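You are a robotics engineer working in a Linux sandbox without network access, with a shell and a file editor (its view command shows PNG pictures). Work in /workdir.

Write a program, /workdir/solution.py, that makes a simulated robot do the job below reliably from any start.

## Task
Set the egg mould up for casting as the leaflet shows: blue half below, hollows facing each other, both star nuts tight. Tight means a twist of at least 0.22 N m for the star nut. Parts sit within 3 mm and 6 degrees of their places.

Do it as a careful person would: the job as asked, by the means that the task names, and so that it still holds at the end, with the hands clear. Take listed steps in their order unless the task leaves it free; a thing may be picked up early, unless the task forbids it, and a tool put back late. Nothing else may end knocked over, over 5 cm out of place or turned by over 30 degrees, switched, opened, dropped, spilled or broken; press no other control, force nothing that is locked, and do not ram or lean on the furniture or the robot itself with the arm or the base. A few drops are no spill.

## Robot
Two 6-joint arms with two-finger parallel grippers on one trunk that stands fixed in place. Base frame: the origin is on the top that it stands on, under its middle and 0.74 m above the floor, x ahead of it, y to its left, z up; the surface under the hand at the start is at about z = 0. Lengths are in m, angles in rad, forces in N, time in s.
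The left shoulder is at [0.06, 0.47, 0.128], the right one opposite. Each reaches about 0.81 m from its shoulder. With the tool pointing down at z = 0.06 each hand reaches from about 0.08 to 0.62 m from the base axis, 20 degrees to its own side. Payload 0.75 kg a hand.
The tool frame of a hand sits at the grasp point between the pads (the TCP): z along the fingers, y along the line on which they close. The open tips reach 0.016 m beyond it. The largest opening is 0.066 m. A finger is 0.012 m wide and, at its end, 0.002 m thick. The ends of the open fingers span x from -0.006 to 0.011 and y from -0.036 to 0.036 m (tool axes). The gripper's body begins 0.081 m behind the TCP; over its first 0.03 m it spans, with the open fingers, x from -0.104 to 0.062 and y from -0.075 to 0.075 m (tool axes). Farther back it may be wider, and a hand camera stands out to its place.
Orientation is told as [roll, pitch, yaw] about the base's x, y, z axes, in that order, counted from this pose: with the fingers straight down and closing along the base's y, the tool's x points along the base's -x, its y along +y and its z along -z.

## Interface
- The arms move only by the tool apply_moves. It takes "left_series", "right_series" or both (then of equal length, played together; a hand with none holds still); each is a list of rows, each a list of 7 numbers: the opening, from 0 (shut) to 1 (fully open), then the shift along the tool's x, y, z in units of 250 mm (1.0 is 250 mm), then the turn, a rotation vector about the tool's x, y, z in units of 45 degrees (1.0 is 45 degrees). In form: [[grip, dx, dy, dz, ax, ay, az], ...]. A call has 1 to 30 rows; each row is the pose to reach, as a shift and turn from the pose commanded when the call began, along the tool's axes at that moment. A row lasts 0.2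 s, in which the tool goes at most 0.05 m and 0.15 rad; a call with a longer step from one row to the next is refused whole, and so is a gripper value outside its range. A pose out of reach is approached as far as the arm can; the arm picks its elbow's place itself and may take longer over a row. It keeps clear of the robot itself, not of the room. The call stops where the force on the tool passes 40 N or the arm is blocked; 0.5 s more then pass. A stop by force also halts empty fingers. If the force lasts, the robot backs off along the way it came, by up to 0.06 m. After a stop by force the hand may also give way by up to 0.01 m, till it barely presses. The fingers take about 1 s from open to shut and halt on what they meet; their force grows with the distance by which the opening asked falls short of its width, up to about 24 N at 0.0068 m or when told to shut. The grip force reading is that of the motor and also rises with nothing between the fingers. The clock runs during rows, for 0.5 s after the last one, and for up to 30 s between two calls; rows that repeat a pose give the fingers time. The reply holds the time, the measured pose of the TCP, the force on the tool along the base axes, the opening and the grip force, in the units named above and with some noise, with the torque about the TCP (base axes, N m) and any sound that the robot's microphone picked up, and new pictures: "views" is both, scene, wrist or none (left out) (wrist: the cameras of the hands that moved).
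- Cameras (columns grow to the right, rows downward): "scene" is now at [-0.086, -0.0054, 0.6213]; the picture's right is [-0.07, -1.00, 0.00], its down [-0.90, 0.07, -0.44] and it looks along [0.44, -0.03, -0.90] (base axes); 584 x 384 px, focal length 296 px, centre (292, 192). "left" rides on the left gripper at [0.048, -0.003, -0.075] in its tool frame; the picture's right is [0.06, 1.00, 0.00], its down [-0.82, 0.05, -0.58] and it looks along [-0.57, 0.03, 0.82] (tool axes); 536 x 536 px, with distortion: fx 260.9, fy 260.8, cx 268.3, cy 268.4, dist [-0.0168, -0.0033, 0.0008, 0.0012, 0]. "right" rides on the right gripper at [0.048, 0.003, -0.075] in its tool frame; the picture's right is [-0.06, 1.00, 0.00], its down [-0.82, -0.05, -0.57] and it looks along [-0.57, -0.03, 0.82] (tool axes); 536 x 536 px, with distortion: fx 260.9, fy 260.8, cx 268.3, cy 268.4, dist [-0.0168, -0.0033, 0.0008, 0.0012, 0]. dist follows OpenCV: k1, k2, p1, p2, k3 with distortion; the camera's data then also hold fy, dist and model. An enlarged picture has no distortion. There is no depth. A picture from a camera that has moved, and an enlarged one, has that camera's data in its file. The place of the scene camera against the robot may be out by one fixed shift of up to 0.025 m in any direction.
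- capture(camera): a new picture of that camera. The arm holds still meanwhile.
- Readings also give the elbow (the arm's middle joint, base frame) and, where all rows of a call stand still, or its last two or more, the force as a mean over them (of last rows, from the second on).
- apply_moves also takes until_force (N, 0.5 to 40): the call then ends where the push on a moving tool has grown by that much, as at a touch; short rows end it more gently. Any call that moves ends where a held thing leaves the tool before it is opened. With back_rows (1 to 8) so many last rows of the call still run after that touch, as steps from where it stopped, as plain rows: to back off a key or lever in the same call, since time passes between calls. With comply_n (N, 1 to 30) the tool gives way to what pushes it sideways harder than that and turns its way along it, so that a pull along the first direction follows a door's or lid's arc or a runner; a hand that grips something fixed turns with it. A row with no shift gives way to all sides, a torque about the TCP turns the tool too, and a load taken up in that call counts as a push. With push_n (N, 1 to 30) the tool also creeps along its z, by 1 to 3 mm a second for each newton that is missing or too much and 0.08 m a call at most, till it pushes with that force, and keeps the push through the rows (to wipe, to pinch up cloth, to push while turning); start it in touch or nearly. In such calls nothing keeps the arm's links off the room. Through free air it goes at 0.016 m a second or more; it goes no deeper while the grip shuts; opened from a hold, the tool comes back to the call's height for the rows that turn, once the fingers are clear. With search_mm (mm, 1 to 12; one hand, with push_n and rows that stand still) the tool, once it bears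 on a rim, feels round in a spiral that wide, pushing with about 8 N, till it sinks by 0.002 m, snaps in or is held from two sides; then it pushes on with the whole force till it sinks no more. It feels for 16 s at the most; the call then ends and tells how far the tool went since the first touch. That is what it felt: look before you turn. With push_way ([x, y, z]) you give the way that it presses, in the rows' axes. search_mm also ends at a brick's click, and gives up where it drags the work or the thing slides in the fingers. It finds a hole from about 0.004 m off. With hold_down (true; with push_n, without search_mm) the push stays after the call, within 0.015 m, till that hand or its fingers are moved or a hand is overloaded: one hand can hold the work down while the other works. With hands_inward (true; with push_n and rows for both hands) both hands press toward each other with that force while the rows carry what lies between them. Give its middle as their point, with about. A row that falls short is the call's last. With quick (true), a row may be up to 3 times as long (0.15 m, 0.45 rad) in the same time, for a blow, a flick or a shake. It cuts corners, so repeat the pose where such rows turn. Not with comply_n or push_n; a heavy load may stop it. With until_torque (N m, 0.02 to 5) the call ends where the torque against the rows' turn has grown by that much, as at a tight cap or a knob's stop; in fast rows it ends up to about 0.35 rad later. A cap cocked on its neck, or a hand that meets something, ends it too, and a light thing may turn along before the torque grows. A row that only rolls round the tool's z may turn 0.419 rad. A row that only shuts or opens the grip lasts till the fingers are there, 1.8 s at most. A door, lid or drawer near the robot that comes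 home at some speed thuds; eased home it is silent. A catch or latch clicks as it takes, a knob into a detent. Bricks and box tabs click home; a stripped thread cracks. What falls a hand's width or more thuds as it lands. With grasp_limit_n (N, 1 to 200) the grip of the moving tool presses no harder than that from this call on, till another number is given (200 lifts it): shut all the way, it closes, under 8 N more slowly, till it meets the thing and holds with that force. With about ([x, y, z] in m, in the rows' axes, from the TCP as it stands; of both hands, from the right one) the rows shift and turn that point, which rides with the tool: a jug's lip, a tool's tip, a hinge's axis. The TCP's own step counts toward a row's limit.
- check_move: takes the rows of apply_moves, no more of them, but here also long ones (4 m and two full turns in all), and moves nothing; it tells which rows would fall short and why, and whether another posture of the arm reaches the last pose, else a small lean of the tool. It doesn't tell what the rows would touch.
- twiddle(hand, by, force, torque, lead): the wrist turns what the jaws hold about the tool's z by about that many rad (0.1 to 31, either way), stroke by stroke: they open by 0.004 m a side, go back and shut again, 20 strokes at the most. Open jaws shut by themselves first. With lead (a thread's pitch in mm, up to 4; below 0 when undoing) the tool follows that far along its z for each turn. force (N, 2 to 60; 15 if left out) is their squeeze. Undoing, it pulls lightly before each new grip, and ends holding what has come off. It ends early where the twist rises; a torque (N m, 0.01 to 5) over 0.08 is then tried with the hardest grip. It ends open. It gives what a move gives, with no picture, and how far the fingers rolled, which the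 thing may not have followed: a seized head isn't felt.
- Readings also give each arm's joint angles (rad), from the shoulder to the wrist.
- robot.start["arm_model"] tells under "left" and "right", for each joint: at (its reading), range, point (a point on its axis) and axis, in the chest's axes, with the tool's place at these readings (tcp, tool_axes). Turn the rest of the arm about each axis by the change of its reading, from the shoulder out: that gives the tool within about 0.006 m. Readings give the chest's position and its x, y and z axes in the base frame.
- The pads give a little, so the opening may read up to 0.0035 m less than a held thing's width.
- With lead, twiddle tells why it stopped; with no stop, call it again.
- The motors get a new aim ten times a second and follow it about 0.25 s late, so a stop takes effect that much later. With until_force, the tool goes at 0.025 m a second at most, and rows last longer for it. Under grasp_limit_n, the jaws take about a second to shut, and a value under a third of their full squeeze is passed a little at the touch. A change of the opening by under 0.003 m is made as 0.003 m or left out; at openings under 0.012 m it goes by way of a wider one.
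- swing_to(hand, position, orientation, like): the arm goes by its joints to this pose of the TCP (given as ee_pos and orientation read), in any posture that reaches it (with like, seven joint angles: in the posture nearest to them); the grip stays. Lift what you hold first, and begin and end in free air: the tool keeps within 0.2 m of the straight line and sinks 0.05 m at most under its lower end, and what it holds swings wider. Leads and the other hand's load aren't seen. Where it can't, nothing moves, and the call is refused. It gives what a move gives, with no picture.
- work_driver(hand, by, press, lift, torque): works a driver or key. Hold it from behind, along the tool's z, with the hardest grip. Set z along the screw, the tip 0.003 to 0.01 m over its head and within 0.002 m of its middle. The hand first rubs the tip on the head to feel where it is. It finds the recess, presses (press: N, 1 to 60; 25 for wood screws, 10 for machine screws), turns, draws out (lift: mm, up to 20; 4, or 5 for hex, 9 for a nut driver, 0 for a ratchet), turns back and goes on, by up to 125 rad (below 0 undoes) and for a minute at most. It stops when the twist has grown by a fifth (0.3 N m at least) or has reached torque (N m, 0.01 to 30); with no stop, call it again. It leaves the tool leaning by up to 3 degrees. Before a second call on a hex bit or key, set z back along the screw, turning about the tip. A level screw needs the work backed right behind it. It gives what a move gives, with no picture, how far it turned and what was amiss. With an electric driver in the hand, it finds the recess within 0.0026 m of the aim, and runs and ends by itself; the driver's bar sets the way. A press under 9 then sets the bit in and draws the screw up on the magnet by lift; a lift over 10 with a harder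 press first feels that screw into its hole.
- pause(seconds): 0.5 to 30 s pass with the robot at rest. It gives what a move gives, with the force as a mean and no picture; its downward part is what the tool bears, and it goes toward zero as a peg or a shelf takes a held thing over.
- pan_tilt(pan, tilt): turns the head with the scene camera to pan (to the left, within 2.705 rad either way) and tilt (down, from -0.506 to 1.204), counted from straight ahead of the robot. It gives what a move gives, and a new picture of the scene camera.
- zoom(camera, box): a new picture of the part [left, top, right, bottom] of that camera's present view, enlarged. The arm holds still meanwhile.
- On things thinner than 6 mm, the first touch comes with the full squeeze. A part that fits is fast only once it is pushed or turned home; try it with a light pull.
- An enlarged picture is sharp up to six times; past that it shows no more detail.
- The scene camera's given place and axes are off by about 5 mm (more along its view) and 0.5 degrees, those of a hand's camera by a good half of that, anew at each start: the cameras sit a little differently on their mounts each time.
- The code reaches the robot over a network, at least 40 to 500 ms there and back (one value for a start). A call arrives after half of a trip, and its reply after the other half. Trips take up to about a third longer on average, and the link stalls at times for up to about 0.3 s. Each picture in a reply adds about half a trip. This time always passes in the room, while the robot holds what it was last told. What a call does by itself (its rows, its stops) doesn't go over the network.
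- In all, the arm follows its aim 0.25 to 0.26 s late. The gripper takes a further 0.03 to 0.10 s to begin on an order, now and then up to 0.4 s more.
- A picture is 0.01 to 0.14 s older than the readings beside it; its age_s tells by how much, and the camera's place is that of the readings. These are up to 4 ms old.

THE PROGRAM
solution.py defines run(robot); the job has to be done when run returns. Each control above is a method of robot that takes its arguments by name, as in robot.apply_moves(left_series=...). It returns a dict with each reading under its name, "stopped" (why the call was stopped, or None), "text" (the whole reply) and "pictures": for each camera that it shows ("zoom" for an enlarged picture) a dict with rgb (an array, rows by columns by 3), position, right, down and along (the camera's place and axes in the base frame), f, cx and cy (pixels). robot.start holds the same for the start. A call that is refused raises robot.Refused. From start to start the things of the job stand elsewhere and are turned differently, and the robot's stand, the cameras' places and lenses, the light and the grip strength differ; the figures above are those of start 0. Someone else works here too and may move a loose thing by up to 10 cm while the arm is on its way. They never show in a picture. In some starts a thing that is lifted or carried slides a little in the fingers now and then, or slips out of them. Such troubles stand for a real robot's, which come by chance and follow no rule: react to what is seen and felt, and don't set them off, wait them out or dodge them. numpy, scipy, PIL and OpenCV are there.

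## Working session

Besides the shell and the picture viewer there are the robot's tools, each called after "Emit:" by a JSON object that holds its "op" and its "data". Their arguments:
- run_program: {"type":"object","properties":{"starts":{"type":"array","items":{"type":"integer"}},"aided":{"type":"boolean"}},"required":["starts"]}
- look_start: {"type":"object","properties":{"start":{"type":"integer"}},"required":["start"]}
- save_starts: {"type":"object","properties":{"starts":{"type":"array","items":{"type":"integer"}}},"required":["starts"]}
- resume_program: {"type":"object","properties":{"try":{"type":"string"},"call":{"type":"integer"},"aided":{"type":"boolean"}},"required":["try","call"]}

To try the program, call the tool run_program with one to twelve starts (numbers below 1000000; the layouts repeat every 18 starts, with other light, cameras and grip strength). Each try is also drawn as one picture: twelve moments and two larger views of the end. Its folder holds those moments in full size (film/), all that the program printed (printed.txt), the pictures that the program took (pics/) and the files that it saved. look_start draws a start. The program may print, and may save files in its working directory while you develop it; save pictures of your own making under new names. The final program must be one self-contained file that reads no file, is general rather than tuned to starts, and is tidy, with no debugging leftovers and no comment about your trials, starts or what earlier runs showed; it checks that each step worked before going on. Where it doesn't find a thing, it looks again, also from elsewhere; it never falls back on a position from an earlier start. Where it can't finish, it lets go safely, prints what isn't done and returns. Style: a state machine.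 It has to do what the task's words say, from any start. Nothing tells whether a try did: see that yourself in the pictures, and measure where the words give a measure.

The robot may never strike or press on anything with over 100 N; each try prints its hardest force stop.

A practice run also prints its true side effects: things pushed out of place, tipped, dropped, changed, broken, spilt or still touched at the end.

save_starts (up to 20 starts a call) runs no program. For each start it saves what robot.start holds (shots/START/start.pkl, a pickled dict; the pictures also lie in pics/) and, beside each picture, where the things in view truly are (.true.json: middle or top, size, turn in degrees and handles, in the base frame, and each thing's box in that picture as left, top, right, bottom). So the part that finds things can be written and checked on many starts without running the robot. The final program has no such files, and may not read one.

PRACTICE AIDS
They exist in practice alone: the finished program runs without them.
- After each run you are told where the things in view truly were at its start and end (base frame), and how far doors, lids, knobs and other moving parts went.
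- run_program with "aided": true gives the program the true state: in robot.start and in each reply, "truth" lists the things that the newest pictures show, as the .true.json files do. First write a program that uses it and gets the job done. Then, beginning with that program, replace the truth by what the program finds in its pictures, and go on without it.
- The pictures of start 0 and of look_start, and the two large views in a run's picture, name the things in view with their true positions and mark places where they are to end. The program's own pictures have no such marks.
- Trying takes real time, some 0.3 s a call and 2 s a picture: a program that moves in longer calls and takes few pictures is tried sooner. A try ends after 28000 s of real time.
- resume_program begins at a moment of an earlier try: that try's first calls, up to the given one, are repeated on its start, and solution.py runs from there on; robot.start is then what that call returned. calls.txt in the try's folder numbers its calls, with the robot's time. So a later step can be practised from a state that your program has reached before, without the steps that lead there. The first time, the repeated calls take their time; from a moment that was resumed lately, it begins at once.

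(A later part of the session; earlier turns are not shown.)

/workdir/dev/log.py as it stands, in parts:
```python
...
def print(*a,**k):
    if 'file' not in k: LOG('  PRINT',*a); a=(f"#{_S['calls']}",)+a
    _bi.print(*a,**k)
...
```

Emit:
{"op": "run_program", "data": {"starts": [216,217,219,220,221,222,225,228,229,231,232,233], "aided": false}}

```text
start 216: the program ran to its end; ended at 1352 s after 640 calls; force stops 0; side effects: none; picture: runs/037_start216/film.png
truly, at the start (base frame, m): lower mould half middle [0.22, 0.339, 0.011], turned -154.0 degrees; upper mould half middle [0.284, 0.201, 0.011], turned 14.0 degrees; clamp plate middle [0.43, -0.019, 0.005], turned -91.0 degrees; guide pin middle [0.281, -0.234, 0.03], turned -90.0 degrees; mould jacket middle [0.489, 0.295, 0.011], turned 0.0 degrees; spacer middle [0.171, -0.001, 0.005], turned -167.0 degrees; core pin middle [0.203, -0.063, 0.007], turned 72.0 degrees; pouring spout middle [0.183, -0.176, 0.025], turned -179.0 degrees; guide pin middle [0.335, -0.234, 0.03], turned -90.0 degrees; mould jacket middle [0.446, -0.356, 0.011], turned 90.0 degrees; spacer middle [0.091, -0.03, 0.005], turned 174.0 degrees; core pin middle [0.173, -0.281, 0.007], turned -112.0 degrees; pouring spout middle [0.371, -0.455, 0.025], turned 31.0 degrees; star nut middle [0.187, 0.117, 0.009], turned 19.0 degrees; star nut middle [0.091, -0.156, 0.009], turned -68.0 degrees; mould base middle [0.323, -0.012, 0.049], turned -90.0 degrees
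truly, at the end (base frame, m): clamp plate middle [0.322, -0.012, 0.069], turned -90.0 degrees; mould jacket middle [0.323, -0.013, 0.052], turned -91.0 degrees; spacer middle [0.323, 0.106, 0.078], turned -158.0 degrees; core pin middle [0.323, 0.04, 0.067], turned 60.0 degrees; pouring spout middle [0.323, 0.012, 0.083], turned -135.0 degrees; mould jacket middle [0.322, -0.012, 0.031], turned -90.0 degrees; spacer middle [0.321, -0.129, 0.078], turned 173.0 degrees; core pin middle [0.321, -0.065, 0.067], turned 75.0 degrees; pouring spout middle [0.322, -0.037, 0.083], turned 180.0 degrees; star nut middle [0.322, 0.106, 0.091], turned 178.0 degrees; star nut middle [0.321, -0.13, 0.091], turned 36.0 degrees; short clock hand middle [0.273, 0.602, 0.005], turned -90.0 degrees; pin block middle [0.308, -0.302, 0.012], turned -90.0 degrees; long clock hand middle [0.371, 0.623, 0.005], turned -90.0 degrees; folded green t-shirt middle [0.203, -0.695, 0.031], turned -89.0 degrees; folded green t-shirt middle [0.213, -0.691, 0.01], turned -91.0 degrees
The mould is set up.

start 217: the program ran to its end; ended at 1499 s after 611 calls; force stops 0; side effects: none; picture: runs/037_start217/film.png
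truly, at the start (base frame, m): lower mould half middle [0.109, 0.198, 0.011], turned -76.0 degrees; upper mould half middle [0.248, 0.302, 0.011], turned 80.0 degrees; clamp plate middle [0.42, -0.011, 0.005], turned -91.0 degrees; guide pin middle [0.292, -0.21, 0.03], turned -92.0 degrees; mould jacket middle [0.41, 0.342, 0.011], turned 117.0 degrees; spacer middle [0.194, -0.076, 0.005], turned -59.0 degrees; core pin middle [0.125, -0.076, 0.007], turned 168.0 degrees; pouring spout middle [0.191, -0.02, 0.025], turned 31.0 degrees; guide pin middle [0.346, -0.212, 0.03], turned -92.0 degrees; mould jacket middle [0.456, -0.268, 0.011], turned 71.0 degrees; spacer middle [0.465, 0.168, 0.005], turned -104.0 degrees; core pin middle [0.336, -0.42, 0.007], turned 55.0 degrees; pouring spout middle [0.181, -0.244, 0.025], turned -81.0 degrees; star nut middle [0.07, -0.085, 0.009], turned -56.0 degrees; star nut middle [0.174, -0.357, 0.009], turned 134.0 degrees; long clock hand middle [0.371, 0.623, 0.005], turned -90.0 degrees
truly, at the end (base frame, m): clamp plate middle [0.321, -0.014, 0.069], turned -90.0 degrees; mould jacket middle [0.321, -0.014, 0.052], turned 89.0 degrees; spacer middle [0.32, -0.132, 0.078], turned 1.0 degrees; core pin middle [0.321, 0.039, 0.067], turned 98.0 degrees; pouring spout middle [0.321, 0.01, 0.083], turned 1.0 degrees; mould jacket middle [0.321, -0.013, 0.031], turned 89.0 degrees; spacer middle [0.321, 0.104, 0.078], turned 67.0 degrees; core pin middle [0.32, -0.066, 0.067], turned 69.0 degrees; pouring spout middle [0.321, -0.037, 0.083], turned 161.0 degrees; star nut middle [0.321, 0.105, 0.091], turned -154.0 degrees; star nut middle [0.32, -0.131, 0.091], turned -163.0 degrees; short clock hand middle [0.273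, 0.602, 0.005], turned -90.0 degrees; long clock hand middle [0.371, 0.623, 0.005], turned -90.0 degrees; folded green t-shirt middle [0.203, -0.695, 0.031], turned -89.0 degrees; pin block middle [0.317, -0.28, 0.012], turned -92.0 degrees; folded green t-shirt middle [0.213, -0.691, 0.01], turned -91.0 degrees
The mould is set up.

start 219: the program ran to its end; ended at 1435 s after 752 calls; force stops 0; side effects: none; picture: runs/037_start219/film.png
truly, at the start (base frame, m): lower mould half middle [0.304, 0.245, 0.011], turned -68.0 degrees; upper mould half middle [0.113, 0.194, 0.011], turned -3.0 degrees; clamp plate middle [0.432, 0.013, 0.005], turned -85.0 degrees; guide pin middle [0.281, -0.234, 0.03], turned -90.0 degrees; mould jacket middle [0.519, 0.351, 0.011], turned -126.0 degrees; spacer middle [0.084, -0.211, 0.005], turned 105.0 degrees; core pin middle [0.258, -0.442, 0.007], turned -134.0 degrees; pouring spout middle [0.24, -0.33, 0.025], turned -13.0 degrees; guide pin middle [0.335, -0.234, 0.03], turned -90.0 degrees; mould jacket middle [0.562, -0.286, 0.011], turned -179.0 degrees; spacer middle [0.194, -0.201, 0.005], turned -168.0 degrees; core pin middle [0.042, -0.278, 0.007], turned -57.0 degrees; pouring spout middle [0.503, -0.415, 0.025], turned -39.0 degrees; star nut middle [0.343, 0.418, 0.009], turned 138.0 degrees; star nut middle [0.138, -0.155, 0.009], turned -100.0 degrees; mould base middle [0.323, -0.012, 0.049], turned -90.0 degrees
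truly, at the end (base frame, m): clamp plate middle [0.32, -0.012, 0.069], turned -91.0 degrees; mould jacket middle [0.321, -0.012, 0.052], turned 89.0 degrees; spacer middle [0.322, 0.105, 0.078], turned 42.0 degrees; core pin middle [0.319, -0.065, 0.067], turned 81.0 degrees; pouring spout middle [0.32, -0.036, 0.083], turned -58.0 degrees; mould jacket middle [0.321, -0.012, 0.031], turned -91.0 degrees; spacer middle [0.317, -0.13, 0.078], turned 146.0 degrees; core pin middle [0.321, 0.041, 0.067], turned 98.0 degrees; pouring spout middle [0.321, 0.012, 0.083], turned -114.0 degrees; star nut middle [0.321, 0.105, 0.091], turned 21.0 degrees; star nut middle [0.317, -0.131, 0.091], turned 26.0 degrees; short clock hand middle [0.273, 0.602, 0.005], turned -90.0 degrees; pin block middle [0.307, -0.303, 0.012], turned -90.0 degrees; long clock hand middle [0.371, 0.623, 0.005], turned -90.0 degrees; folded green t-shirt middle [0.203, -0.695, 0.031], turned -89.0 degrees; hen hour tile middle [0.263, 0.693, 0.007], turned -83.0 degrees
carry_over: the left arm was stopped: stopped in row 5 (left hand): the held thing left the tool; the commanded pose is now the measured one
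The mould is set up.

start 220: the program ran to its end; ended at 1675 s after 712 calls; force stops 0; side effects: none; picture: runs/037_start220/film.png
truly, at the start (base frame, m): lower mould half middle [0.514, 0.337, 0.011], turned 101.0 degrees; upper mould half middle [0.324, 0.356, 0.011], turned -100.0 degrees; clamp plate middle [0.453, -0.104, 0.005], turned 74.0 degrees; guide pin middle [0.281, -0.234, 0.03], turned -90.0 degrees; mould jacket middle [0.426, 0.338, 0.011], turned -93.0 degrees; spacer middle [0.142, -0.023, 0.005], turned -104.0 degrees; core pin middle [0.31, -0.185, 0.007], turned 86.0 degrees; pouring spout middle [0.299, -0.458, 0.025], turned -123.0 degrees; guide pin middle [0.335, -0.234, 0.03], turned -90.0 degrees; mould jacket middle [0.539, -0.398, 0.011], turned -111.0 degrees; spacer middle [0.212, -0.107, 0.005], turned -169.0 degrees; core pin middle [0.219, -0.221, 0.007], turned 11.0 degrees; pouring spout middle [0.143, -0.331, 0.025], turned 92.0 degrees; star nut middle [0.128, 0.226, 0.009], turned 50.0 degrees; star nut middle [0.158, -0.155, 0.009], turned 67.0 degrees; mould base middle [0.323, -0.012, 0.049], turned -90.0 degrees
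truly, at the end (base frame, m): clamp plate middle [0.323, -0.014, 0.069], turned 91.0 degrees; mould jacket middle [0.323, -0.014, 0.052], turned -89.0 degrees; spacer middle [0.318, 0.104, 0.078], turned -173.0 degrees; core pin middle [0.324, -0.067, 0.067], turned 31.0 degrees; pouring spout middle [0.323, 0.011, 0.083], turned -122.0 degrees; mould jacket middle [0.323, -0.014, 0.031], turned -89.0 degrees; spacer middle [0.325, -0.131, 0.078], turned -92.0 degrees; core pin middle [0.321, 0.039, 0.067], turned 85.0 degrees; pouring spout middle [0.324, -0.037, 0.083], turned -13.0 degrees; star nut middle [0.319, 0.104, 0.091], turned -58.0 degrees; star nut middle [0.325, -0.132, 0.091], turned 94.0 degrees; short clock hand middle [0.273, 0.602, 0.005], turned -90.0 degrees; pin block middle [0.307, -0.303, 0.012], turned -89.0 degrees; long clock hand middle [0.371, 0.623, 0.005], turned -90.0 degrees; folded green t-shirt middle [0.203, -0.695, 0.031], turned -89.0 degrees; hen hour tile middle [0.263, 0.693, 0.007], turned -83.0 degrees
The mould is set up.

start 221: the program ran to its end; ended at 1545 s after 743 calls; force stops 0; side effects: none; picture: runs/037_start221/film.png
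truly, at the start (base frame, m): lower mould half middle [0.155, 0.317, 0.011], turned -5.0 degrees; upper mould half middle [0.298, 0.265, 0.011], turned -94.0 degrees; clamp plate middle [0.473, -0.015, 0.005], turned -86.0 degrees; guide pin middle [0.289, -0.23, 0.03], turned -81.0 degrees; mould jacket middle [0.483, 0.28, 0.011], turned -18.0 degrees; spacer middle [0.088, 0.155, 0.005], turned 115.0 degrees; core pin middle [0.14, -0.058, 0.007], turned -21.0 degrees; pouring spout middle [0.222, -0.182, 0.025], turned -31.0 degrees; guide pin middle [0.342, -0.222, 0.03], turned -81.0 degrees; mould jacket middle [0.465, -0.294, 0.011], turned -102.0 degrees; spacer middle [0.095, -0.156, 0.005], turned 68.0 degrees; core pin middle [0.223, -0.415, 0.007], turned -56.0 degrees; pouring spout middle [0.223, -0.071, 0.025], turned -115.0 degrees; star nut middle [0.172, 0.245, 0.009], turned -105.0 degrees; star nut middle [0.205, 0.093, 0.009], turned 50.0 degrees; mould base middle [0.323, -0.012, 0.049], turned -90.0 degrees
truly, at the end (base frame, m): upper mould half middle [0.321, -0.013, 0.053], turned -89.0 degrees; clamp plate middle [0.321, -0.013, 0.069], turned -89.0 degrees; mould jacket middle [0.321, -0.013, 0.052], turned -89.0 degrees; spacer middle [0.318, 0.105, 0.078], turned 147.0 degrees; core pin middle [0.32, 0.041, 0.067], turned 69.0 degrees; pouring spout middle [0.322, -0.037, 0.083], turned 151.0 degrees; mould jacket middle [0.321, -0.012, 0.031], turned -89.0 degrees; spacer middle [0.323, -0.13, 0.078], turned 72.0 degrees; core pin middle [0.322, -0.066, 0.067], turned 61.0 degrees; pouring spout middle [0.321, 0.012, 0.083], turned -22.0 degrees; star nut middle [0.323, -0.131, 0.091], turned -149.0 degrees; star nut middle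 [0.318, 0.105, 0.091], turned 41.0 degrees; short clock hand middle [0.273, 0.602, 0.005], turned -90.0 degrees; long clock hand middle [0.371, 0.623, 0.005], turned -90.0 degrees; folded green t-shirt middle [0.203, -0.695, 0.031], turned -89.0 degrees; pin block middle [0.326, -0.293, 0.012], turned -81.0 degrees
carry_over: the left arm was stopped: stopped in row 9 (left hand): the held thing left the tool; the commanded pose is now the measured one
approach: the core pin is not where it was
The mould is set up.

start 222: the program ran to its end; ended at 1518 s after 738 calls; force stops 0; side effects: none; picture: runs/037_start222/film.png
truly, at the start (base frame, m): lower mould half middle [0.101, 0.213, 0.011], turned 18.0 degrees; upper mould half middle [0.257, 0.272, 0.011], turned -80.0 degrees; clamp plate middle [0.383, 0.0, 0.005], turned -87.0 degrees; guide pin middle [0.231, -0.234, 0.03], turned -90.0 degrees; mould jacket middle [0.381, 0.286, 0.011], turned 104.0 degrees; spacer middle [0.147, -0.195, 0.005], turned -126.0 degrees; core pin middle [0.435, -0.232, 0.007], turned 142.0 degrees; pouring spout middle [0.099, -0.336, 0.025], turned 120.0 degrees; guide pin middle [0.285, -0.234, 0.03], turned -90.0 degrees; mould jacket middle [0.463, -0.373, 0.011], turned 46.0 degrees; spacer middle [0.015, -0.107, 0.005], turned -54.0 degrees; core pin middle [0.378, -0.169, 0.007], turned -111.0 degrees; pouring spout middle [0.317, -0.483, 0.025], turned 175.0 degrees; star nut middle [0.087, -0.004, 0.009], turned 66.0 degrees; star nut middle [0.178, 0.101, 0.009], turned -107.0 degrees; pin block middle [0.258, -0.302, 0.012], turned -90.0 degrees
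truly, at the end (base frame, m): upper mould half middle [0.273, -0.014, 0.053], turned -91.0 degrees; clamp plate middle [0.272, -0.014, 0.069], turned -91.0 degrees; mould jacket middle [0.273, -0.015, 0.052], turned -91.0 degrees; spacer middle [0.27, -0.132, 0.078], turned -69.0 degrees; core pin middle [0.274, 0.039, 0.067], turned 102.0 degrees; pouring spout middle [0.273, 0.01, 0.083], turned -1.0 degrees; mould jacket middle [0.272, -0.015, 0.031], turned 89.0 degrees; spacer middle [0.274, 0.103, 0.078], turned -158.0 degrees; core pin middle [0.272, -0.067, 0.067], turned 25.0 degrees; pouring spout middle [0.272, -0.038, 0.083], turned 127.0 degrees; star nut middle [0.27, -0.133, 0.091], turned 89.0 degrees; star nut middle [0.274, 0.103, 0.091], turned -26.0 degrees; short clock hand middle [0.223, 0.602, 0.005], turned -90.0 degrees; long clock hand middle [0.321, 0.623, 0.005], turned -90.0 degrees; pin block middle [0.258, -0.302, 0.012], turned -90.0 degrees; folded green t-shirt middle [0.153, -0.695, 0.031], turned -89.0 degrees
The mould is set up.

start 225: the program ran to its end; ended at 1814 s after 767 calls; force stops 0; side effects: none; picture: runs/037_start225/film.png
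truly, at the start (base frame, m): lower mould half middle [0.115, 0.113, 0.011], turned -100.0 degrees; upper mould half middle [0.306, 0.202, 0.011], turned -12.0 degrees; clamp plate middle [0.377, -0.012, 0.005], turned -90.0 degrees; guide pin middle [0.256, -0.257, 0.03], turned -89.0 degrees; mould jacket middle [0.455, 0.357, 0.011], turned 35.0 degrees; spacer middle [0.168, -0.014, 0.005], turned -144.0 degrees; core pin middle [0.229, -0.352, 0.021], turned 86.0 degrees; pouring spout middle [0.148, -0.349, 0.025], turned 38.0 degrees; guide pin middle [0.31, -0.256, 0.03], turned -89.0 degrees; mould jacket middle [0.449, -0.34, 0.011], turned -89.0 degrees; spacer middle [0.328, -0.192, 0.005], turned -106.0 degrees; core pin middle [0.126, -0.098, 0.007], turned 34.0 degrees; pouring spout middle [0.177, -0.189, 0.025], turned 1.0 degrees; star nut middle [0.129, 0.286, 0.009], turned -109.0 degrees; star nut middle [0.083, -0.209, 0.009], turned 10.0 degrees; pin block middle [0.284, -0.325, 0.012], turned -89.0 degrees
truly, at the end (base frame, m): clamp plate middle [0.267, -0.009, 0.069], turned -88.0 degrees; mould jacket middle [0.267, -0.009, 0.052], turned -88.0 degrees; spacer middle [0.263, 0.109, 0.078], turned -21.0 degrees; core pin middle [0.268, -0.061, 0.067], turned 90.0 degrees; pouring spout middle [0.267, 0.016, 0.083], turned -51.0 degrees; mould jacket middle [0.266, -0.01, 0.031], turned -88.0 degrees; spacer middle [0.27, -0.127, 0.078], turned 132.0 degrees; core pin middle [0.266, 0.044, 0.067], turned -149.0 degrees; pouring spout middle [0.268, -0.032, 0.083], turned 167.0 degrees; star nut middle [0.263, 0.109, 0.091], turned 103.0 degrees; star nut middle [0.27, -0.127, 0.091], turned -85.0 degrees; short clock hand middle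 [0.223, 0.602, 0.005], turned -90.0 degrees; pin block middle [0.284, -0.324, 0.012], turned -89.0 degrees; long clock hand middle [0.321, 0.623, 0.005], turned -90.0 degrees; folded green t-shirt middle [0.153, -0.695, 0.031], turned -89.0 degrees; flower tile middle [0.278, 0.693, 0.007], turned -78.0 degrees
withdraw: the star nut is not where it was
the star nut is not to be seen in its place
The mould is set up.

start 228: the program ran to its end; ended at 1760 s after 714 calls; force stops 0; side effects: none; picture: runs/037_start228/film.png
truly, at the start (base frame, m): lower mould half middle [0.091, 0.14, 0.011], turned -96.0 degrees; upper mould half middle [0.307, 0.224, 0.011], turned -101.0 degrees; clamp plate middle [0.444, -0.19, 0.005], turned -88.0 degrees; guide pin middle [0.286, -0.338, 0.03], turned -91.0 degrees; mould jacket middle [0.462, 0.258, 0.011], turned -173.0 degrees; spacer middle [0.114, -0.083, 0.005], turned 41.0 degrees; core pin middle [0.071, -0.344, 0.007], turned -99.0 degrees; pouring spout middle [0.188, -0.22, 0.025], turned 175.0 degrees; guide pin middle [0.34, -0.338, 0.03], turned -91.0 degrees; mould jacket middle [0.498, -0.488, 0.011], turned -126.0 degrees; spacer middle [0.172, -0.031, 0.005], turned -53.0 degrees; core pin middle [0.211, -0.317, 0.007], turned -39.0 degrees; pouring spout middle [0.478, -0.257, 0.025], turned 87.0 degrees; star nut middle [0.56, 0.135, 0.009], turned 31.0 degrees; star nut middle [0.191, 0.046, 0.009], turned 88.0 degrees; pin block middle [0.313, -0.406, 0.012], turned -91.0 degrees
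truly, at the end (base frame, m): clamp plate middle [0.311, -0.119, 0.069], turned -95.0 degrees; mould jacket middle [0.313, -0.12, 0.052], turned 85.0 degrees; spacer middle [0.303, -0.236, 0.078], turned -130.0 degrees; core pin middle [0.316, -0.067, 0.067], turned 78.0 degrees; pouring spout middle [0.31, -0.143, 0.083], turned 65.0 degrees; mould jacket middle [0.313, -0.119, 0.031], turned -94.0 degrees; spacer middle [0.321, -0.002, 0.078], turned 94.0 degrees; core pin middle [0.308, -0.172, 0.067], turned 58.0 degrees; pouring spout middle [0.314, -0.095, 0.083], turned 80.0 degrees; star nut middle [0.302, -0.236, 0.091], turned -16.0 degrees; star nut middle [0.321, -0.001, 0.091], turned 26.0 degrees; short clock hand middle [0.273, 0.502, 0.005], turned -90.0 degrees; pin block middle [0.313, -0.406, 0.012], turned -91.0 degrees; hen hour tile middle [0.263, 0.593, 0.007], turned -83.0 degrees; long clock hand middle [0.371, 0.523, 0.005], turned -90.0 degrees; flower tile middle [0.328, 0.593, 0.007], turned -78.0 degrees
withdraw: the star nut is not where it was
The mould is set up.

start 229: the program ran to its end; ended at 1334 s after 628 calls; force stops 0; side effects: none; picture: runs/037_start229/film.png
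truly, at the start (base frame, m): lower mould half middle [0.086, 0.178, 0.011], turned -157.0 degrees; upper mould half middle [0.293, 0.297, 0.011], turned -97.0 degrees; clamp plate middle [0.385, 0.008, 0.005], turned -93.0 degrees; guide pin middle [0.217, -0.209, 0.03], turned -88.0 degrees; mould jacket middle [0.387, 0.339, 0.011], turned -93.0 degrees; spacer middle [0.143, -0.139, 0.005], turned -162.0 degrees; core pin middle [0.028, -0.105, 0.007], turned 106.0 degrees; pouring spout middle [0.418, -0.446, 0.025], turned -176.0 degrees; guide pin middle [0.271, -0.206, 0.03], turned -88.0 degrees; mould jacket middle [0.447, -0.314, 0.011], turned -137.0 degrees; spacer middle [0.139, 0.018, 0.005], turned -157.0 degrees; core pin middle [0.439, -0.018, 0.007], turned 7.0 degrees; pouring spout middle [0.402, -0.175, 0.025], turned -164.0 degrees; star nut middle [0.177, 0.331, 0.009], turned -49.0 degrees; star nut middle [0.176, -0.051, 0.009], turned -162.0 degrees; mould base middle [0.273, -0.012, 0.049], turned -90.0 degrees
truly, at the end (base frame, m): upper mould half middle [0.271, -0.012, 0.053], turned 90.0 degrees; clamp plate middle [0.271, -0.012, 0.069], turned -90.0 degrees; mould jacket middle [0.272, -0.013, 0.052], turned -90.0 degrees; spacer middle [0.271, -0.129, 0.078], turned -15.0 degrees; core pin middle [0.271, -0.065, 0.067], turned 77.0 degrees; pouring spout middle [0.271, -0.036, 0.083], turned -11.0 degrees; mould jacket middle [0.272, -0.012, 0.031], turned -90.0 degrees; spacer middle [0.271, 0.106, 0.078], turned 82.0 degrees; core pin middle [0.271, 0.041, 0.067], turned 68.0 degrees; pouring spout middle [0.272, 0.012, 0.083], turned 91.0 degrees; star nut middle [0.272, 0.106, 0.091], turned 67.0 degrees; star nut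 middle [0.271, -0.13, 0.091], turned -175.0 degrees; short clock hand middle [0.223, 0.602, 0.005], turned -90.0 degrees; long clock hand middle [0.321, 0.623, 0.005], turned -90.0 degrees; pin block middle [0.247, -0.276, 0.012], turned -88.0 degrees; flower tile middle [0.278, 0.693, 0.007], turned -78.0 degrees
The mould is set up.

start 231: the program ran to its end; ended at 1675 s after 730 calls; force stops 0; side effects: none; picture: runs/037_start231/film.png
truly, at the start (base frame, m): lower mould half middle [0.12, 0.209, 0.011], turned 78.0 degrees; upper mould half middle [0.36, 0.151, 0.011], turned -120.0 degrees; clamp plate middle [0.466, -0.089, 0.005], turned 92.0 degrees; guide pin middle [0.274, -0.328, 0.03], turned -88.0 degrees; mould jacket middle [0.5, 0.239, 0.011], turned -73.0 degrees; spacer middle [0.164, -0.018, 0.005], turned -139.0 degrees; core pin middle [0.465, -0.358, 0.007], turned 150.0 degrees; pouring spout middle [0.181, -0.187, 0.025], turned 87.0 degrees; guide pin middle [0.328, -0.327, 0.03], turned -88.0 degrees; mould jacket middle [0.477, -0.505, 0.011], turned 55.0 degrees; spacer middle [0.189, -0.303, 0.005], turned 120.0 degrees; core pin middle [0.405, -0.179, 0.007], turned 41.0 degrees; pouring spout middle [0.204, -0.45, 0.025], turned 95.0 degrees; star nut middle [0.092, -0.085, 0.009], turned 154.0 degrees; star nut middle [0.055, -0.328, 0.009], turned 161.0 degrees; pin block middle [0.303, -0.396, 0.012], turned -88.0 degrees
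truly, at the end (base frame, m): clamp plate middle [0.322, -0.112, 0.069], turned 89.0 degrees; mould jacket middle [0.322, -0.113, 0.052], turned -91.0 degrees; spacer middle [0.323, 0.005, 0.078], turned -26.0 degrees; core pin middle [0.323, -0.059, 0.067], turned 79.0 degrees; pouring spout middle [0.322, -0.136, 0.083], turned 101.0 degrees; mould jacket middle [0.322, -0.112, 0.031], turned 89.0 degrees; spacer middle [0.319, -0.229, 0.078], turned 175.0 degrees; core pin middle [0.321, -0.165, 0.067], turned 43.0 degrees; pouring spout middle [0.323, -0.088, 0.083], turned 50.0 degrees; star nut middle [0.323, 0.006, 0.091], turned -93.0 degrees; star nut middle [0.319, -0.23, 0.091], turned -31.0 degrees; short clock hand middle [0.273, 0.502, 0.005], turned -90.0 degrees; pin block middle [0.303, -0.396, 0.012], turned -88.0 degrees; hen hour tile middle [0.263, 0.593, 0.007], turned -83.0 degrees; long clock hand middle [0.371, 0.523, 0.005], turned -90.0 degrees; flower tile middle [0.328, 0.593, 0.007], turned -78.0 degrees
withdraw: the star nut is not where it was
carry_over: the right arm was stopped: stopped in row 7 (right hand): the held thing left the tool; the commanded pose is now the measured one
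The mould is set up.

start 232: the program ran to its end; ended at 1770 s after 718 calls; force stops 0; side effects: none; picture: runs/037_start232/film.png
truly, at the start (base frame, m): lower mould half middle [0.114, 0.105, 0.011], turned 176.0 degrees; upper mould half middle [0.38, 0.205, 0.011], turned -78.0 degrees; clamp plate middle [0.441, -0.092, 0.005], turned 99.0 degrees; guide pin middle [0.281, -0.334, 0.03], turned -90.0 degrees; mould jacket middle [0.476, 0.238, 0.011], turned -93.0 degrees; spacer middle [0.238, 0.192, 0.005], turned 167.0 degrees; core pin middle [0.114, -0.357, 0.007], turned 70.0 degrees; pouring spout middle [0.435, -0.34, 0.025], turned 35.0 degrees; guide pin middle [0.335, -0.334, 0.03], turned -90.0 degrees; mould jacket middle [0.525, -0.43, 0.011], turned -2.0 degrees; spacer middle [0.139, -0.004, 0.005], turned -163.0 degrees; core pin middle [0.384, -0.481, 0.007], turned 25.0 degrees; pouring spout middle [0.226, -0.543, 0.025], turned 139.0 degrees; star nut middle [0.066, -0.125, 0.009], turned -95.0 degrees; star nut middle [0.191, -0.301, 0.009], turned 1.0 degrees; mould base middle [0.323, -0.112, 0.049], turned -90.0 degrees
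truly, at the end (base frame, m): clamp plate middle [0.32, -0.114, 0.069], turned -92.0 degrees; mould jacket middle [0.321, -0.114, 0.052], turned -92.0 degrees; spacer middle [0.324, 0.004, 0.078], turned 101.0 degrees; core pin middle [0.322, -0.06, 0.067], turned 104.0 degrees; pouring spout middle [0.322, -0.089, 0.083], turned -162.0 degrees; mould jacket middle [0.321, -0.113, 0.031], turned 88.0 degrees; spacer middle [0.315, -0.231, 0.078], turned 168.0 degrees; core pin middle [0.319, -0.167, 0.067], turned 58.0 degrees; pouring spout middle [0.32, -0.137, 0.083], turned 148.0 degrees; star nut middle [0.315, -0.232, 0.091], turned 115.0 degrees; star nut middle [0.324, 0.004, 0.091], turned 34.0 degrees; short clock hand middle [0.273, 0.502, 0.005], turned -90.0 degrees; pin block middle [0.307, -0.402, 0.012], turned -90.0 degrees; long clock hand middle [0.371, 0.523, 0.005], turned -90.0 degrees; hen hour tile middle [0.263, 0.593, 0.007], turned -83.0 degrees; flower tile middle [0.328, 0.593, 0.007], turned -78.0 degrees
The mould is set up.

start 233: the program ran to its end; ended at 1499 s after 715 calls; force stops 0; side effects: none; picture: runs/037_start233/film.png
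truly, at the start (base frame, m): lower mould half middle [0.212, 0.276, 0.011], turned -25.0 degrees; upper mould half middle [0.363, 0.376, 0.011], turned 85.0 degrees; clamp plate middle [0.432, 0.068, 0.005], turned -86.0 degrees; guide pin middle [0.281, -0.234, 0.03], turned -90.0 degrees; mould jacket middle [0.522, 0.344, 0.011], turned 26.0 degrees; spacer middle [0.166, -0.208, 0.005], turned 3.0 degrees; core pin middle [0.45, -0.101, 0.007], turned 65.0 degrees; pouring spout middle [0.346, -0.477, 0.025], turned 122.0 degrees; guide pin middle [0.335, -0.234, 0.03], turned -90.0 degrees; mould jacket middle [0.479, -0.39, 0.011], turned -41.0 degrees; spacer middle [0.206, -0.304, 0.005], turned 101.0 degrees; core pin middle [0.415, -0.195, 0.007], turned 23.0 degrees; pouring spout middle [0.179, -0.136, 0.025], turned 36.0 degrees; star nut middle [0.207, -0.05, 0.009], turned -55.0 degrees; star nut middle [0.131, 0.103, 0.009], turned 166.0 degrees; mould base middle [0.323, -0.012, 0.049], turned -90.0 degrees
truly, at the end (base frame, m): clamp plate middle [0.318, -0.009, 0.069], turned -88.0 degrees; mould jacket middle [0.319, -0.01, 0.052], turned -88.0 degrees; spacer middle [0.314, 0.107, 0.078], turned -56.0 degrees; core pin middle [0.317, 0.043, 0.067], turned 117.0 degrees; pouring spout middle [0.318, 0.015, 0.083], turned 65.0 degrees; mould jacket middle [0.318, -0.009, 0.031], turned -88.0 degrees; spacer middle [0.321, -0.128, 0.078], turned -46.0 degrees; core pin middle [0.32, -0.062, 0.067], turned 82.0 degrees; pouring spout middle [0.32, -0.034, 0.083], turned -6.0 degrees; star nut middle [0.321, -0.128, 0.091], turned 126.0 degrees; star nut middle [0.314, 0.108, 0.091], turned -53.0 degrees; short clock hand middle [0.273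, 0.602, 0.005], turned -90.0 degrees; pin block middle [0.308, -0.302, 0.012], turned -90.0 degrees; long clock hand middle [0.371, 0.623, 0.005], turned -90.0 degrees; folded green t-shirt middle [0.203, -0.695, 0.031], turned -89.0 degrees; folded green t-shirt middle [0.213, -0.691, 0.01], turned -91.0 degrees
approach: the blue half is not where it was
The mould is set up.
```

```bash
cd /workdir; ls runs/037_start216 runs/037_start216/film; grep -n -i twiddle runs/037_start216/calls.txt | head; for d in runs/037_*; do echo "== $d: $(cat $d/printed.txt | tr '\n' '|' | cut -c1-300)"; done
```

```text
runs/037_start216:
calls.txt
film
film.png
pics
printed.txt
solution.py

runs/037_start216/film:
00_0s.png
01_57s.png
02_101s.png
03_156s.png
04_237s.png
05_338s.png
06_420s.png
07_560s.png
08_810s.png
09_1013s.png
10_1220s.png
11_1352s.png
351:351 560.2 s twiddle
377:377 655.0 s twiddle
388:388 726.6 s twiddle
401:401 810.3 s twiddle
412:412 857.3 s twiddle
426:426 911.8 s twiddle
438:438 950.1 s twiddle
451:451 1002.1 s twiddle
463:463 1034.9 s twiddle
474:474 1067.1 s twiddle
== runs/037_start216: The mould is set up.|
== runs/037_start217: The mould is set up.|
== runs/037_start219: carry_over: the left arm was stopped: stopped in row 5 (left hand): the held thing left the tool; the commanded pose is now the measured one|The mould is set up.|
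== runs/037_start220: The mould is set up.|
== runs/037_start221: carry_over: the left arm was stopped: stopped in row 9 (left hand): the held thing left the tool; the commanded pose is now the measured one|approach: the core pin is not where it was|The mould is set up.|
== runs/037_start222: The mould is set up.|
== runs/037_start225: withdraw: the star nut is not where it was|the star nut is not to be seen in its place|The mould is set up.|
== runs/037_start228: withdraw: the star nut is not where it was|The mould is set up.|
== runs/037_start229: The mould is set up.|
== runs/037_start231: withdraw: the star nut is not where it was|carry_over: the right arm was stopped: stopped in row 7 (right hand): the held thing left the tool; the commanded pose is now the measured one|The mould is set up.|
== runs/037_start232: The mould is set up.|
== runs/037_start233: approach: the blue half is not where it was|The mould is set up.|
```

View /workdir/runs/037_start225/film.png

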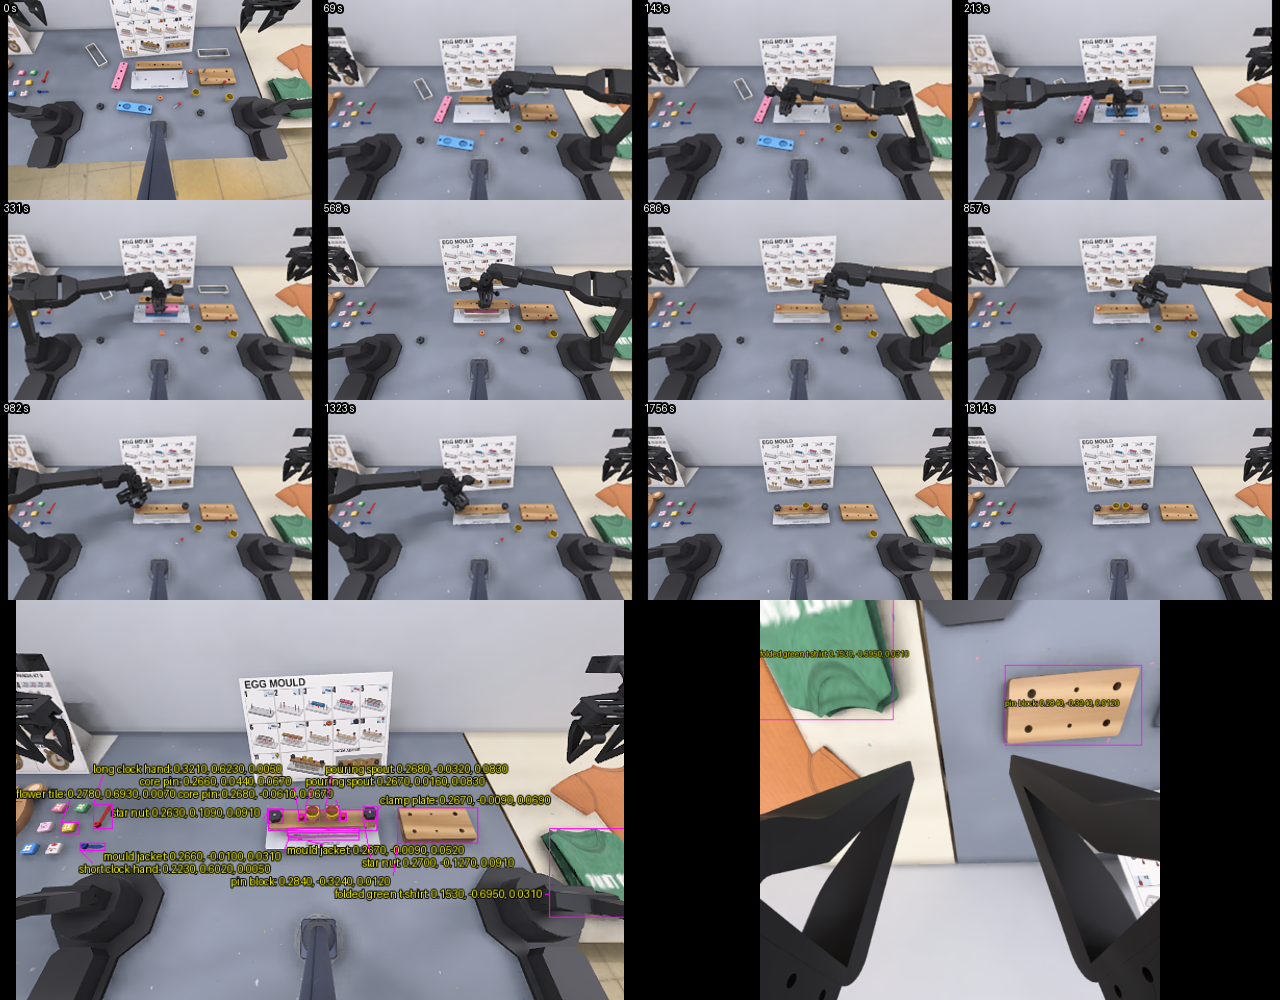

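```bash
cd /workdir && ls runs/037_start225/pics | head -20; ls runs/037_start225/pics | wc -l; ls runs/037_start225/pics | tail; cat runs/037_start225/printed.txt; tail -5 runs/037_start225/calls.txt; for s in 219 221 231; do ls runs/037_start$s/film | tr '\n' ' '; echo; done; cmp solution.py runs/037_start225/solution.py && echo same
```

```text
000_left.json
000_left.png
000_right.json
000_right.png
000_scene.json
000_scene.png
003_scene.json
003_scene.png
004_zoom.json
004_zoom.png
005_zoom.json
005_zoom.png
006_zoom.json
006_zoom.png
007_zoom.json
007_zoom.png
008_zoom.json
008_zoom.png
009_zoom.json
009_zoom.png
542
808_right.json
808_right.png
814_right.json
814_right.png
816_scene.json
816_scene.png
817_zoom.json
817_zoom.png
818_zoom.json
818_zoom.png
withdraw: the star nut is not where it was
the star nut is not to be seen in its place
The mould is set up.
763 1806.0 s capture
764 1811.7 s apply_moves
765 1813.0 s pan_tilt
766 1813.5 s zoom
767 1814.0 s zoom
00_0s.png 01_55s.png 02_103s.png 03_166s.png 04_250s.png 05_357s.png 06_472s.png 07_596s.png 08_862s.png 09_1062s.png 10_1324s.png 11_1435s.png 
00_0s.png 01_60s.png 02_104s.png 03_172s.png 04_264s.png 05_374s.png 06_488s.png 07_633s.png 08_932s.png 09_1251s.png 10_1416s.png 11_1545s.png 
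00_0s.png 01_65s.png 02_123s.png 03_188s.png 04_280s.png 05_377s.png 06_587s.png 07_630s.png 08_982s.png 09_1275s.png 10_1588s.png 11_1675s.png 
same
```

```bash
cd /workdir && mkdir -p tmp && python3 - <<'E'
import glob,cv2,numpy as np
rows=[]
for d in sorted(glob.glob('runs/037_*')):
    z=sorted(glob.glob(d+'/pics/*_zoom.png'))[-2:]
    ims=[cv2.imread(p) for p in z]
    ims=[cv2.resize(i,(330,int(330*i.shape[0]/i.shape[1])),interpolation=cv2.INTER_AREA) for i in ims]
    h=max(i.shape[0] for i in ims)
    im=np.hstack([np.pad(i,((0,h-i.shape[0]),(0,0),(0,0))) for i in ims])
    cv2.putText(im,d[-3:],(4,18),0,0.6,(0,255,255),2)
    rows.append(im)
h=max(i.shape[0] for i in rows); rows=[np.pad(i,((0,h-i.shape[0]),(0,4),(0,0))) for i in rows]
M=np.vstack([np.hstack(rows[i:i+2]) for i in range(0,12,2)]); print(M.shape); cv2.imwrite('tmp/end37.png',M)
E
```

```text
(1296, 1328, 3)
```

View /workdir/tmp/end37.png

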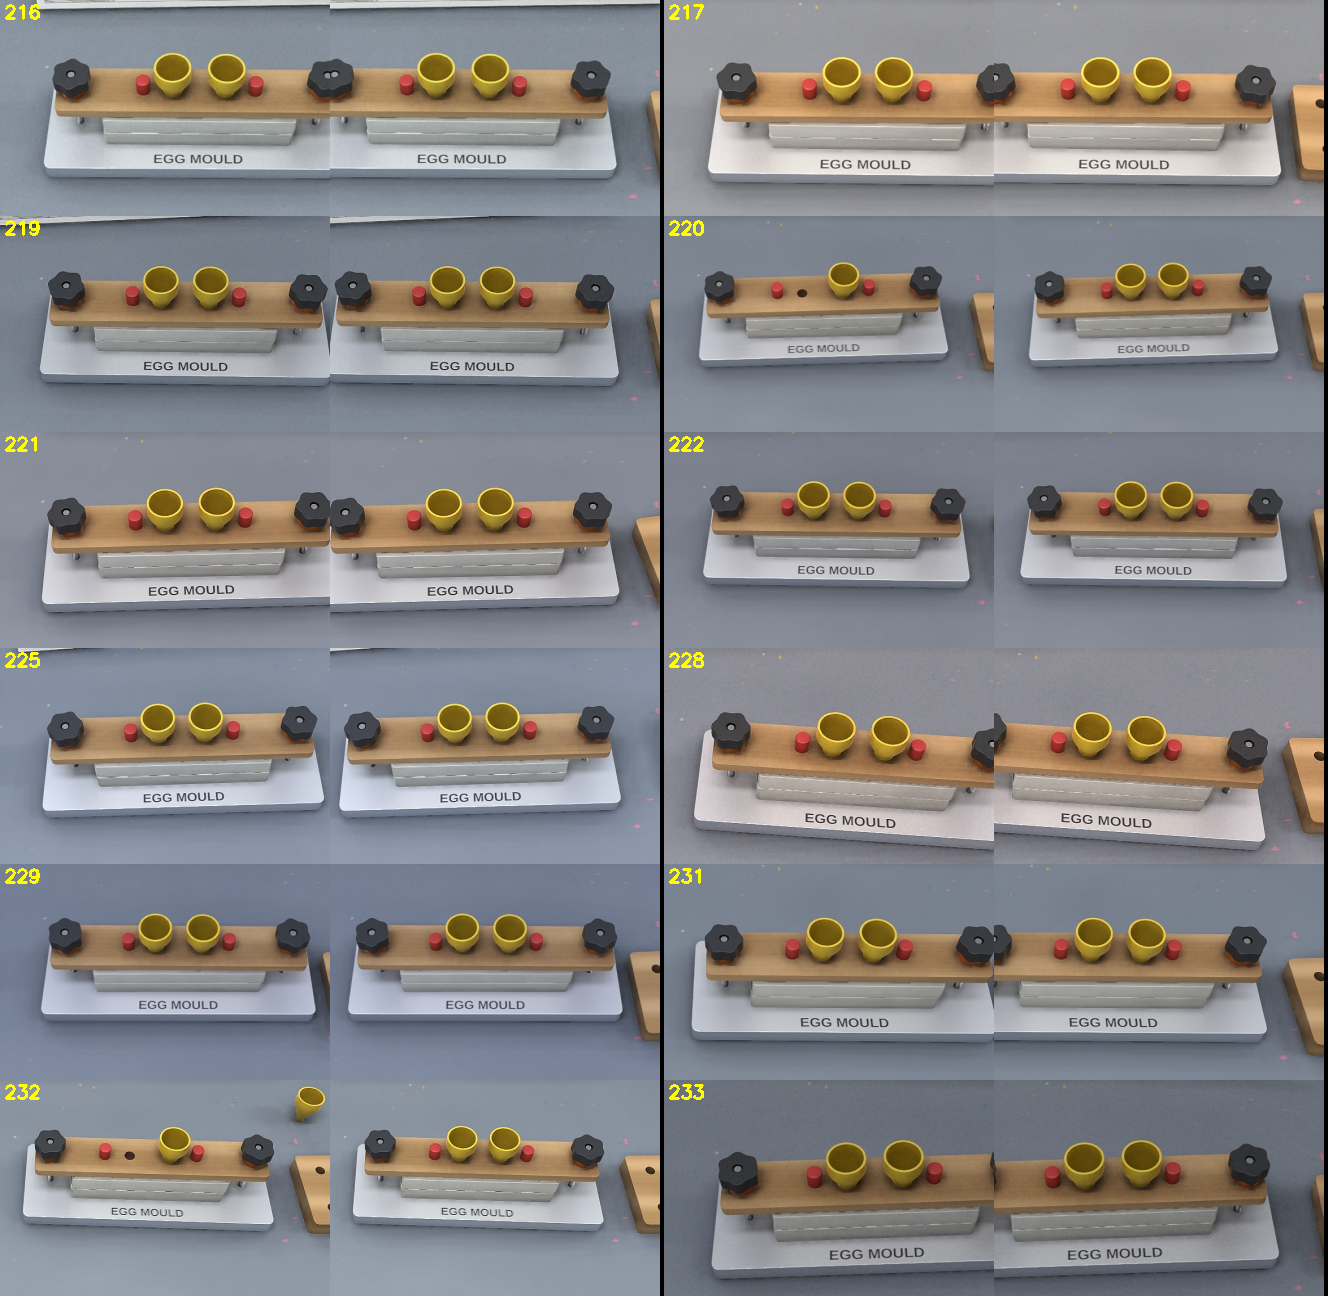

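```bash
cd /workdir && python3 - <<'E'
import glob,re,os
for s in (219,221,225,228,231,233):
    d=f'runs/037_start{s}'
    L=[l.split() for l in open(d+'/calls.txt') if l[0].isdigit()]
    names=[l[3] for l in L]
    # surveys: runs of many zooms
    i=0; out=[]
    while i<len(L):
        if names[i] in('zoom','pan_tilt'):
            j=i
            while j<len(L) and names[j] in('zoom','pan_tilt'): j+=1
            if j-i>=5: out.append((L[i][0],L[i][1],j-i))
            i=j
        else: i+=1
    print(s,'surveys',out,'twiddles',[l[0] for l in L if l[3]=='twiddle'])
    P=sorted(os.listdir(d+'/pics')); P=[p[:-4] for p in P if p.endswith('png')]
    i=0; out=[]
    while i<len(P):
        if P[i].endswith(('zoom','scene')):
            j=i
            while j<len(P) and P[j].endswith(('zoom','scene')): j+=1
            if j-i>=5 and i>5: out.append((P[i-2],P[i-1],P[i],j-i))
            i=j
        else: i+=1
    print('   ',out)
E
```

```text
219 surveys [('3', '8.0', 7), ('214', '299.7', 10)] twiddles ['412', '443', '457', '471', '482', '493', '507', '519', '532', '547', '561']
    [('232_left', '239_left', '245_scene', 10)]
221 surveys [('3', '8.1', 7), ('338', '479.2', 10), ('612', '1339.8', 10)] twiddles ['373', '424', '439', '453', '466', '480', '494', '509', '523', '537', '549']
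    [('364_left', '367_left', '373_scene', 10), ('652_zoom', '656_right', '660_scene', 10)]
225 surveys [('3', '5.8', 7), ('435', '807.6', 10), ('476', '921.0', 10)] twiddles ['430', '472', '513', '526', '539', '551', '565', '579', '594', '607', '621']
    [('468_left', '473_left', '476_scene', 10), ('510_right', '517_right', '519_scene', 10)]
228 surveys [('3', '5.3', 7), ('488', '1307.3', 12)] twiddles ['339', '386', '400', '412', '424', '436', '446', '458', '471', '483', '510', '523', '537']
    [('529_right', '532_right', '536_scene', 12)]
231 surveys [('3', '5.2', 7), ('363', '586.6', 10), ('393', '621.8', 10)] twiddles ['359', '424', '436', '447', '458', '471', '485', '500', '512', '524', '536', '550', '563', '576']
    [('391_left', '396_left', '399_scene', 10), ('417_right', '423_right', '430_scene', 10)]
233 surveys [('3', '8.3', 7), ('87', '141.0', 10)] twiddles ['394', '423', '440', '455', '466', '477', '491', '502', '513', '526']
    [('097_zoom', '100_left', '104_scene', 10)]
```

```bash
cd /workdir && python3 - <<'E'
import cv2,numpy as np
S=[(219,['232_left','239_left','245_scene']),(221,['364_left','367_left','373_scene']),(231,['417_right','423_right','430_scene']),
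   (225,['468_left','473_left','476_scene']),(228,['529_right','532_right','536_scene']),(231,['391_left','396_left','399_scene'])]
rows=[]
for s,ps in S:
    ims=[]
    for p in ps:
        i=cv2.imread(f'runs/037_start{s}/pics/{p}.png'); h=250
        i=cv2.resize(i,(int(h*i.shape[1]/i.shape[0]),h),interpolation=cv2.INTER_AREA); cv2.putText(i,f'{s} {p}',(4,16),0,0.5,(0,255,255),2); ims.append(i)
    rows.append(np.hstack(ims))
M=np.vstack([np.hstack([rows[i],rows[i+3]]) for i in range(3)]); cv2.imwrite('tmp/tr37.png',M); print(M.shape)
E
```

```text
(750, 1760, 3)
```

View /workdir/tmp/tr37.png

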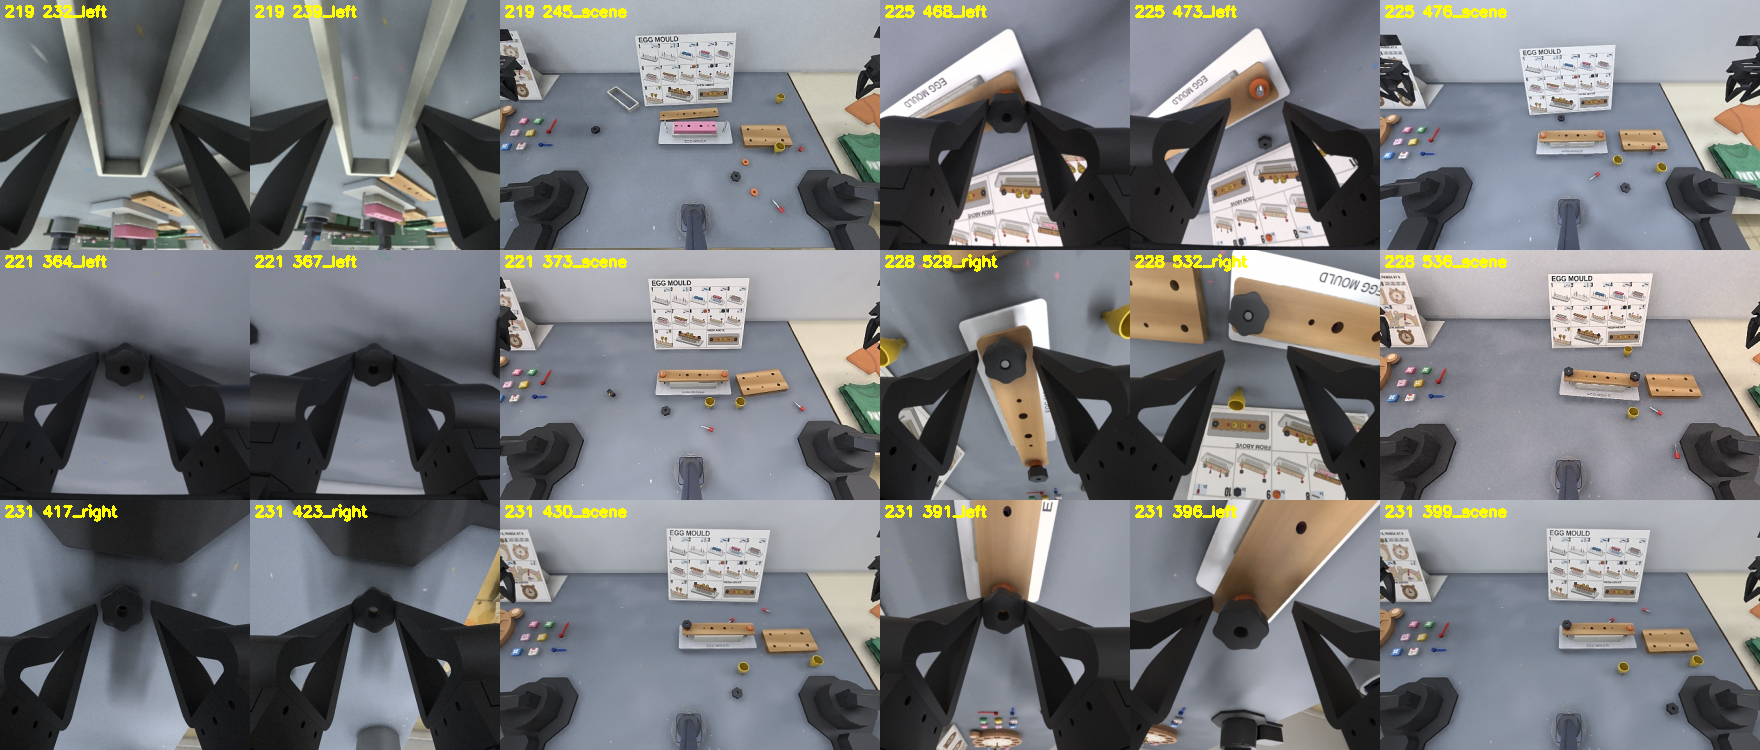

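```bash
cd /workdir && sed -n 405,436p runs/037_start225/calls.txt | tr '\n' ';'; ls runs/037_start225/pics | grep png | awk -F_ '$1>=440 && $1<=476' | tr '\n' ' '; python3 - <<'E'
import cv2,numpy as np,os
d='runs/037_start225/pics/'
P=[p for p in sorted(os.listdir(d)) if p.endswith('left.png') and 440<=int(p[:3])<=475][-6:]
ims=[]
for p in P:
    i=cv2.imread(d+p); i=(255*(i/255.)**0.7).astype(np.uint8); cv2.putText(i,p,(4,16),0,0.6,(0,255,255),2); ims.append(i)
while len(ims)<6: ims.append(ims[0]*0)
cv2.imwrite('tmp/n225.png',np.vstack([np.hstack(ims[:3]),np.hstack(ims[3:])]))
E
```

```text
405 720.9 s apply_moves;406 721.2 s capture;407 723.6 s apply_moves;408 724.0 s capture;409 726.4 s apply_moves;410 726.8 s capture;411 728.9 s apply_moves;412 730.6 s apply_moves;413 731.9 s apply_moves;414 734.1 s apply_moves;415 734.4 s capture;416 735.1 s check_move;417 739.4 s apply_moves;418 739.8 s capture;419 742.4 s apply_moves;420 744.0 s apply_moves;421 745.6 s apply_moves;422 747.2 s apply_moves;423 747.6 s capture;424 750.1 s apply_moves;425 750.4 s capture;426 753.0 s apply_moves;427 762.4 s apply_moves;428 762.8 s capture;429 765.4 s apply_moves;430 796.6 s twiddle;431 798.6 s apply_moves;432 799.0 s capture;433 802.2 s apply_moves;434 806.2 s apply_moves;435 807.6 s pan_tilt;436 808.1 s zoom;440_scene.png 441_zoom.png 442_zoom.png 445_left.png 447_left.png 449_left.png 454_left.png 457_left.png 462_left.png 465_left.png 468_left.png 473_left.png 476_scene.png 
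```

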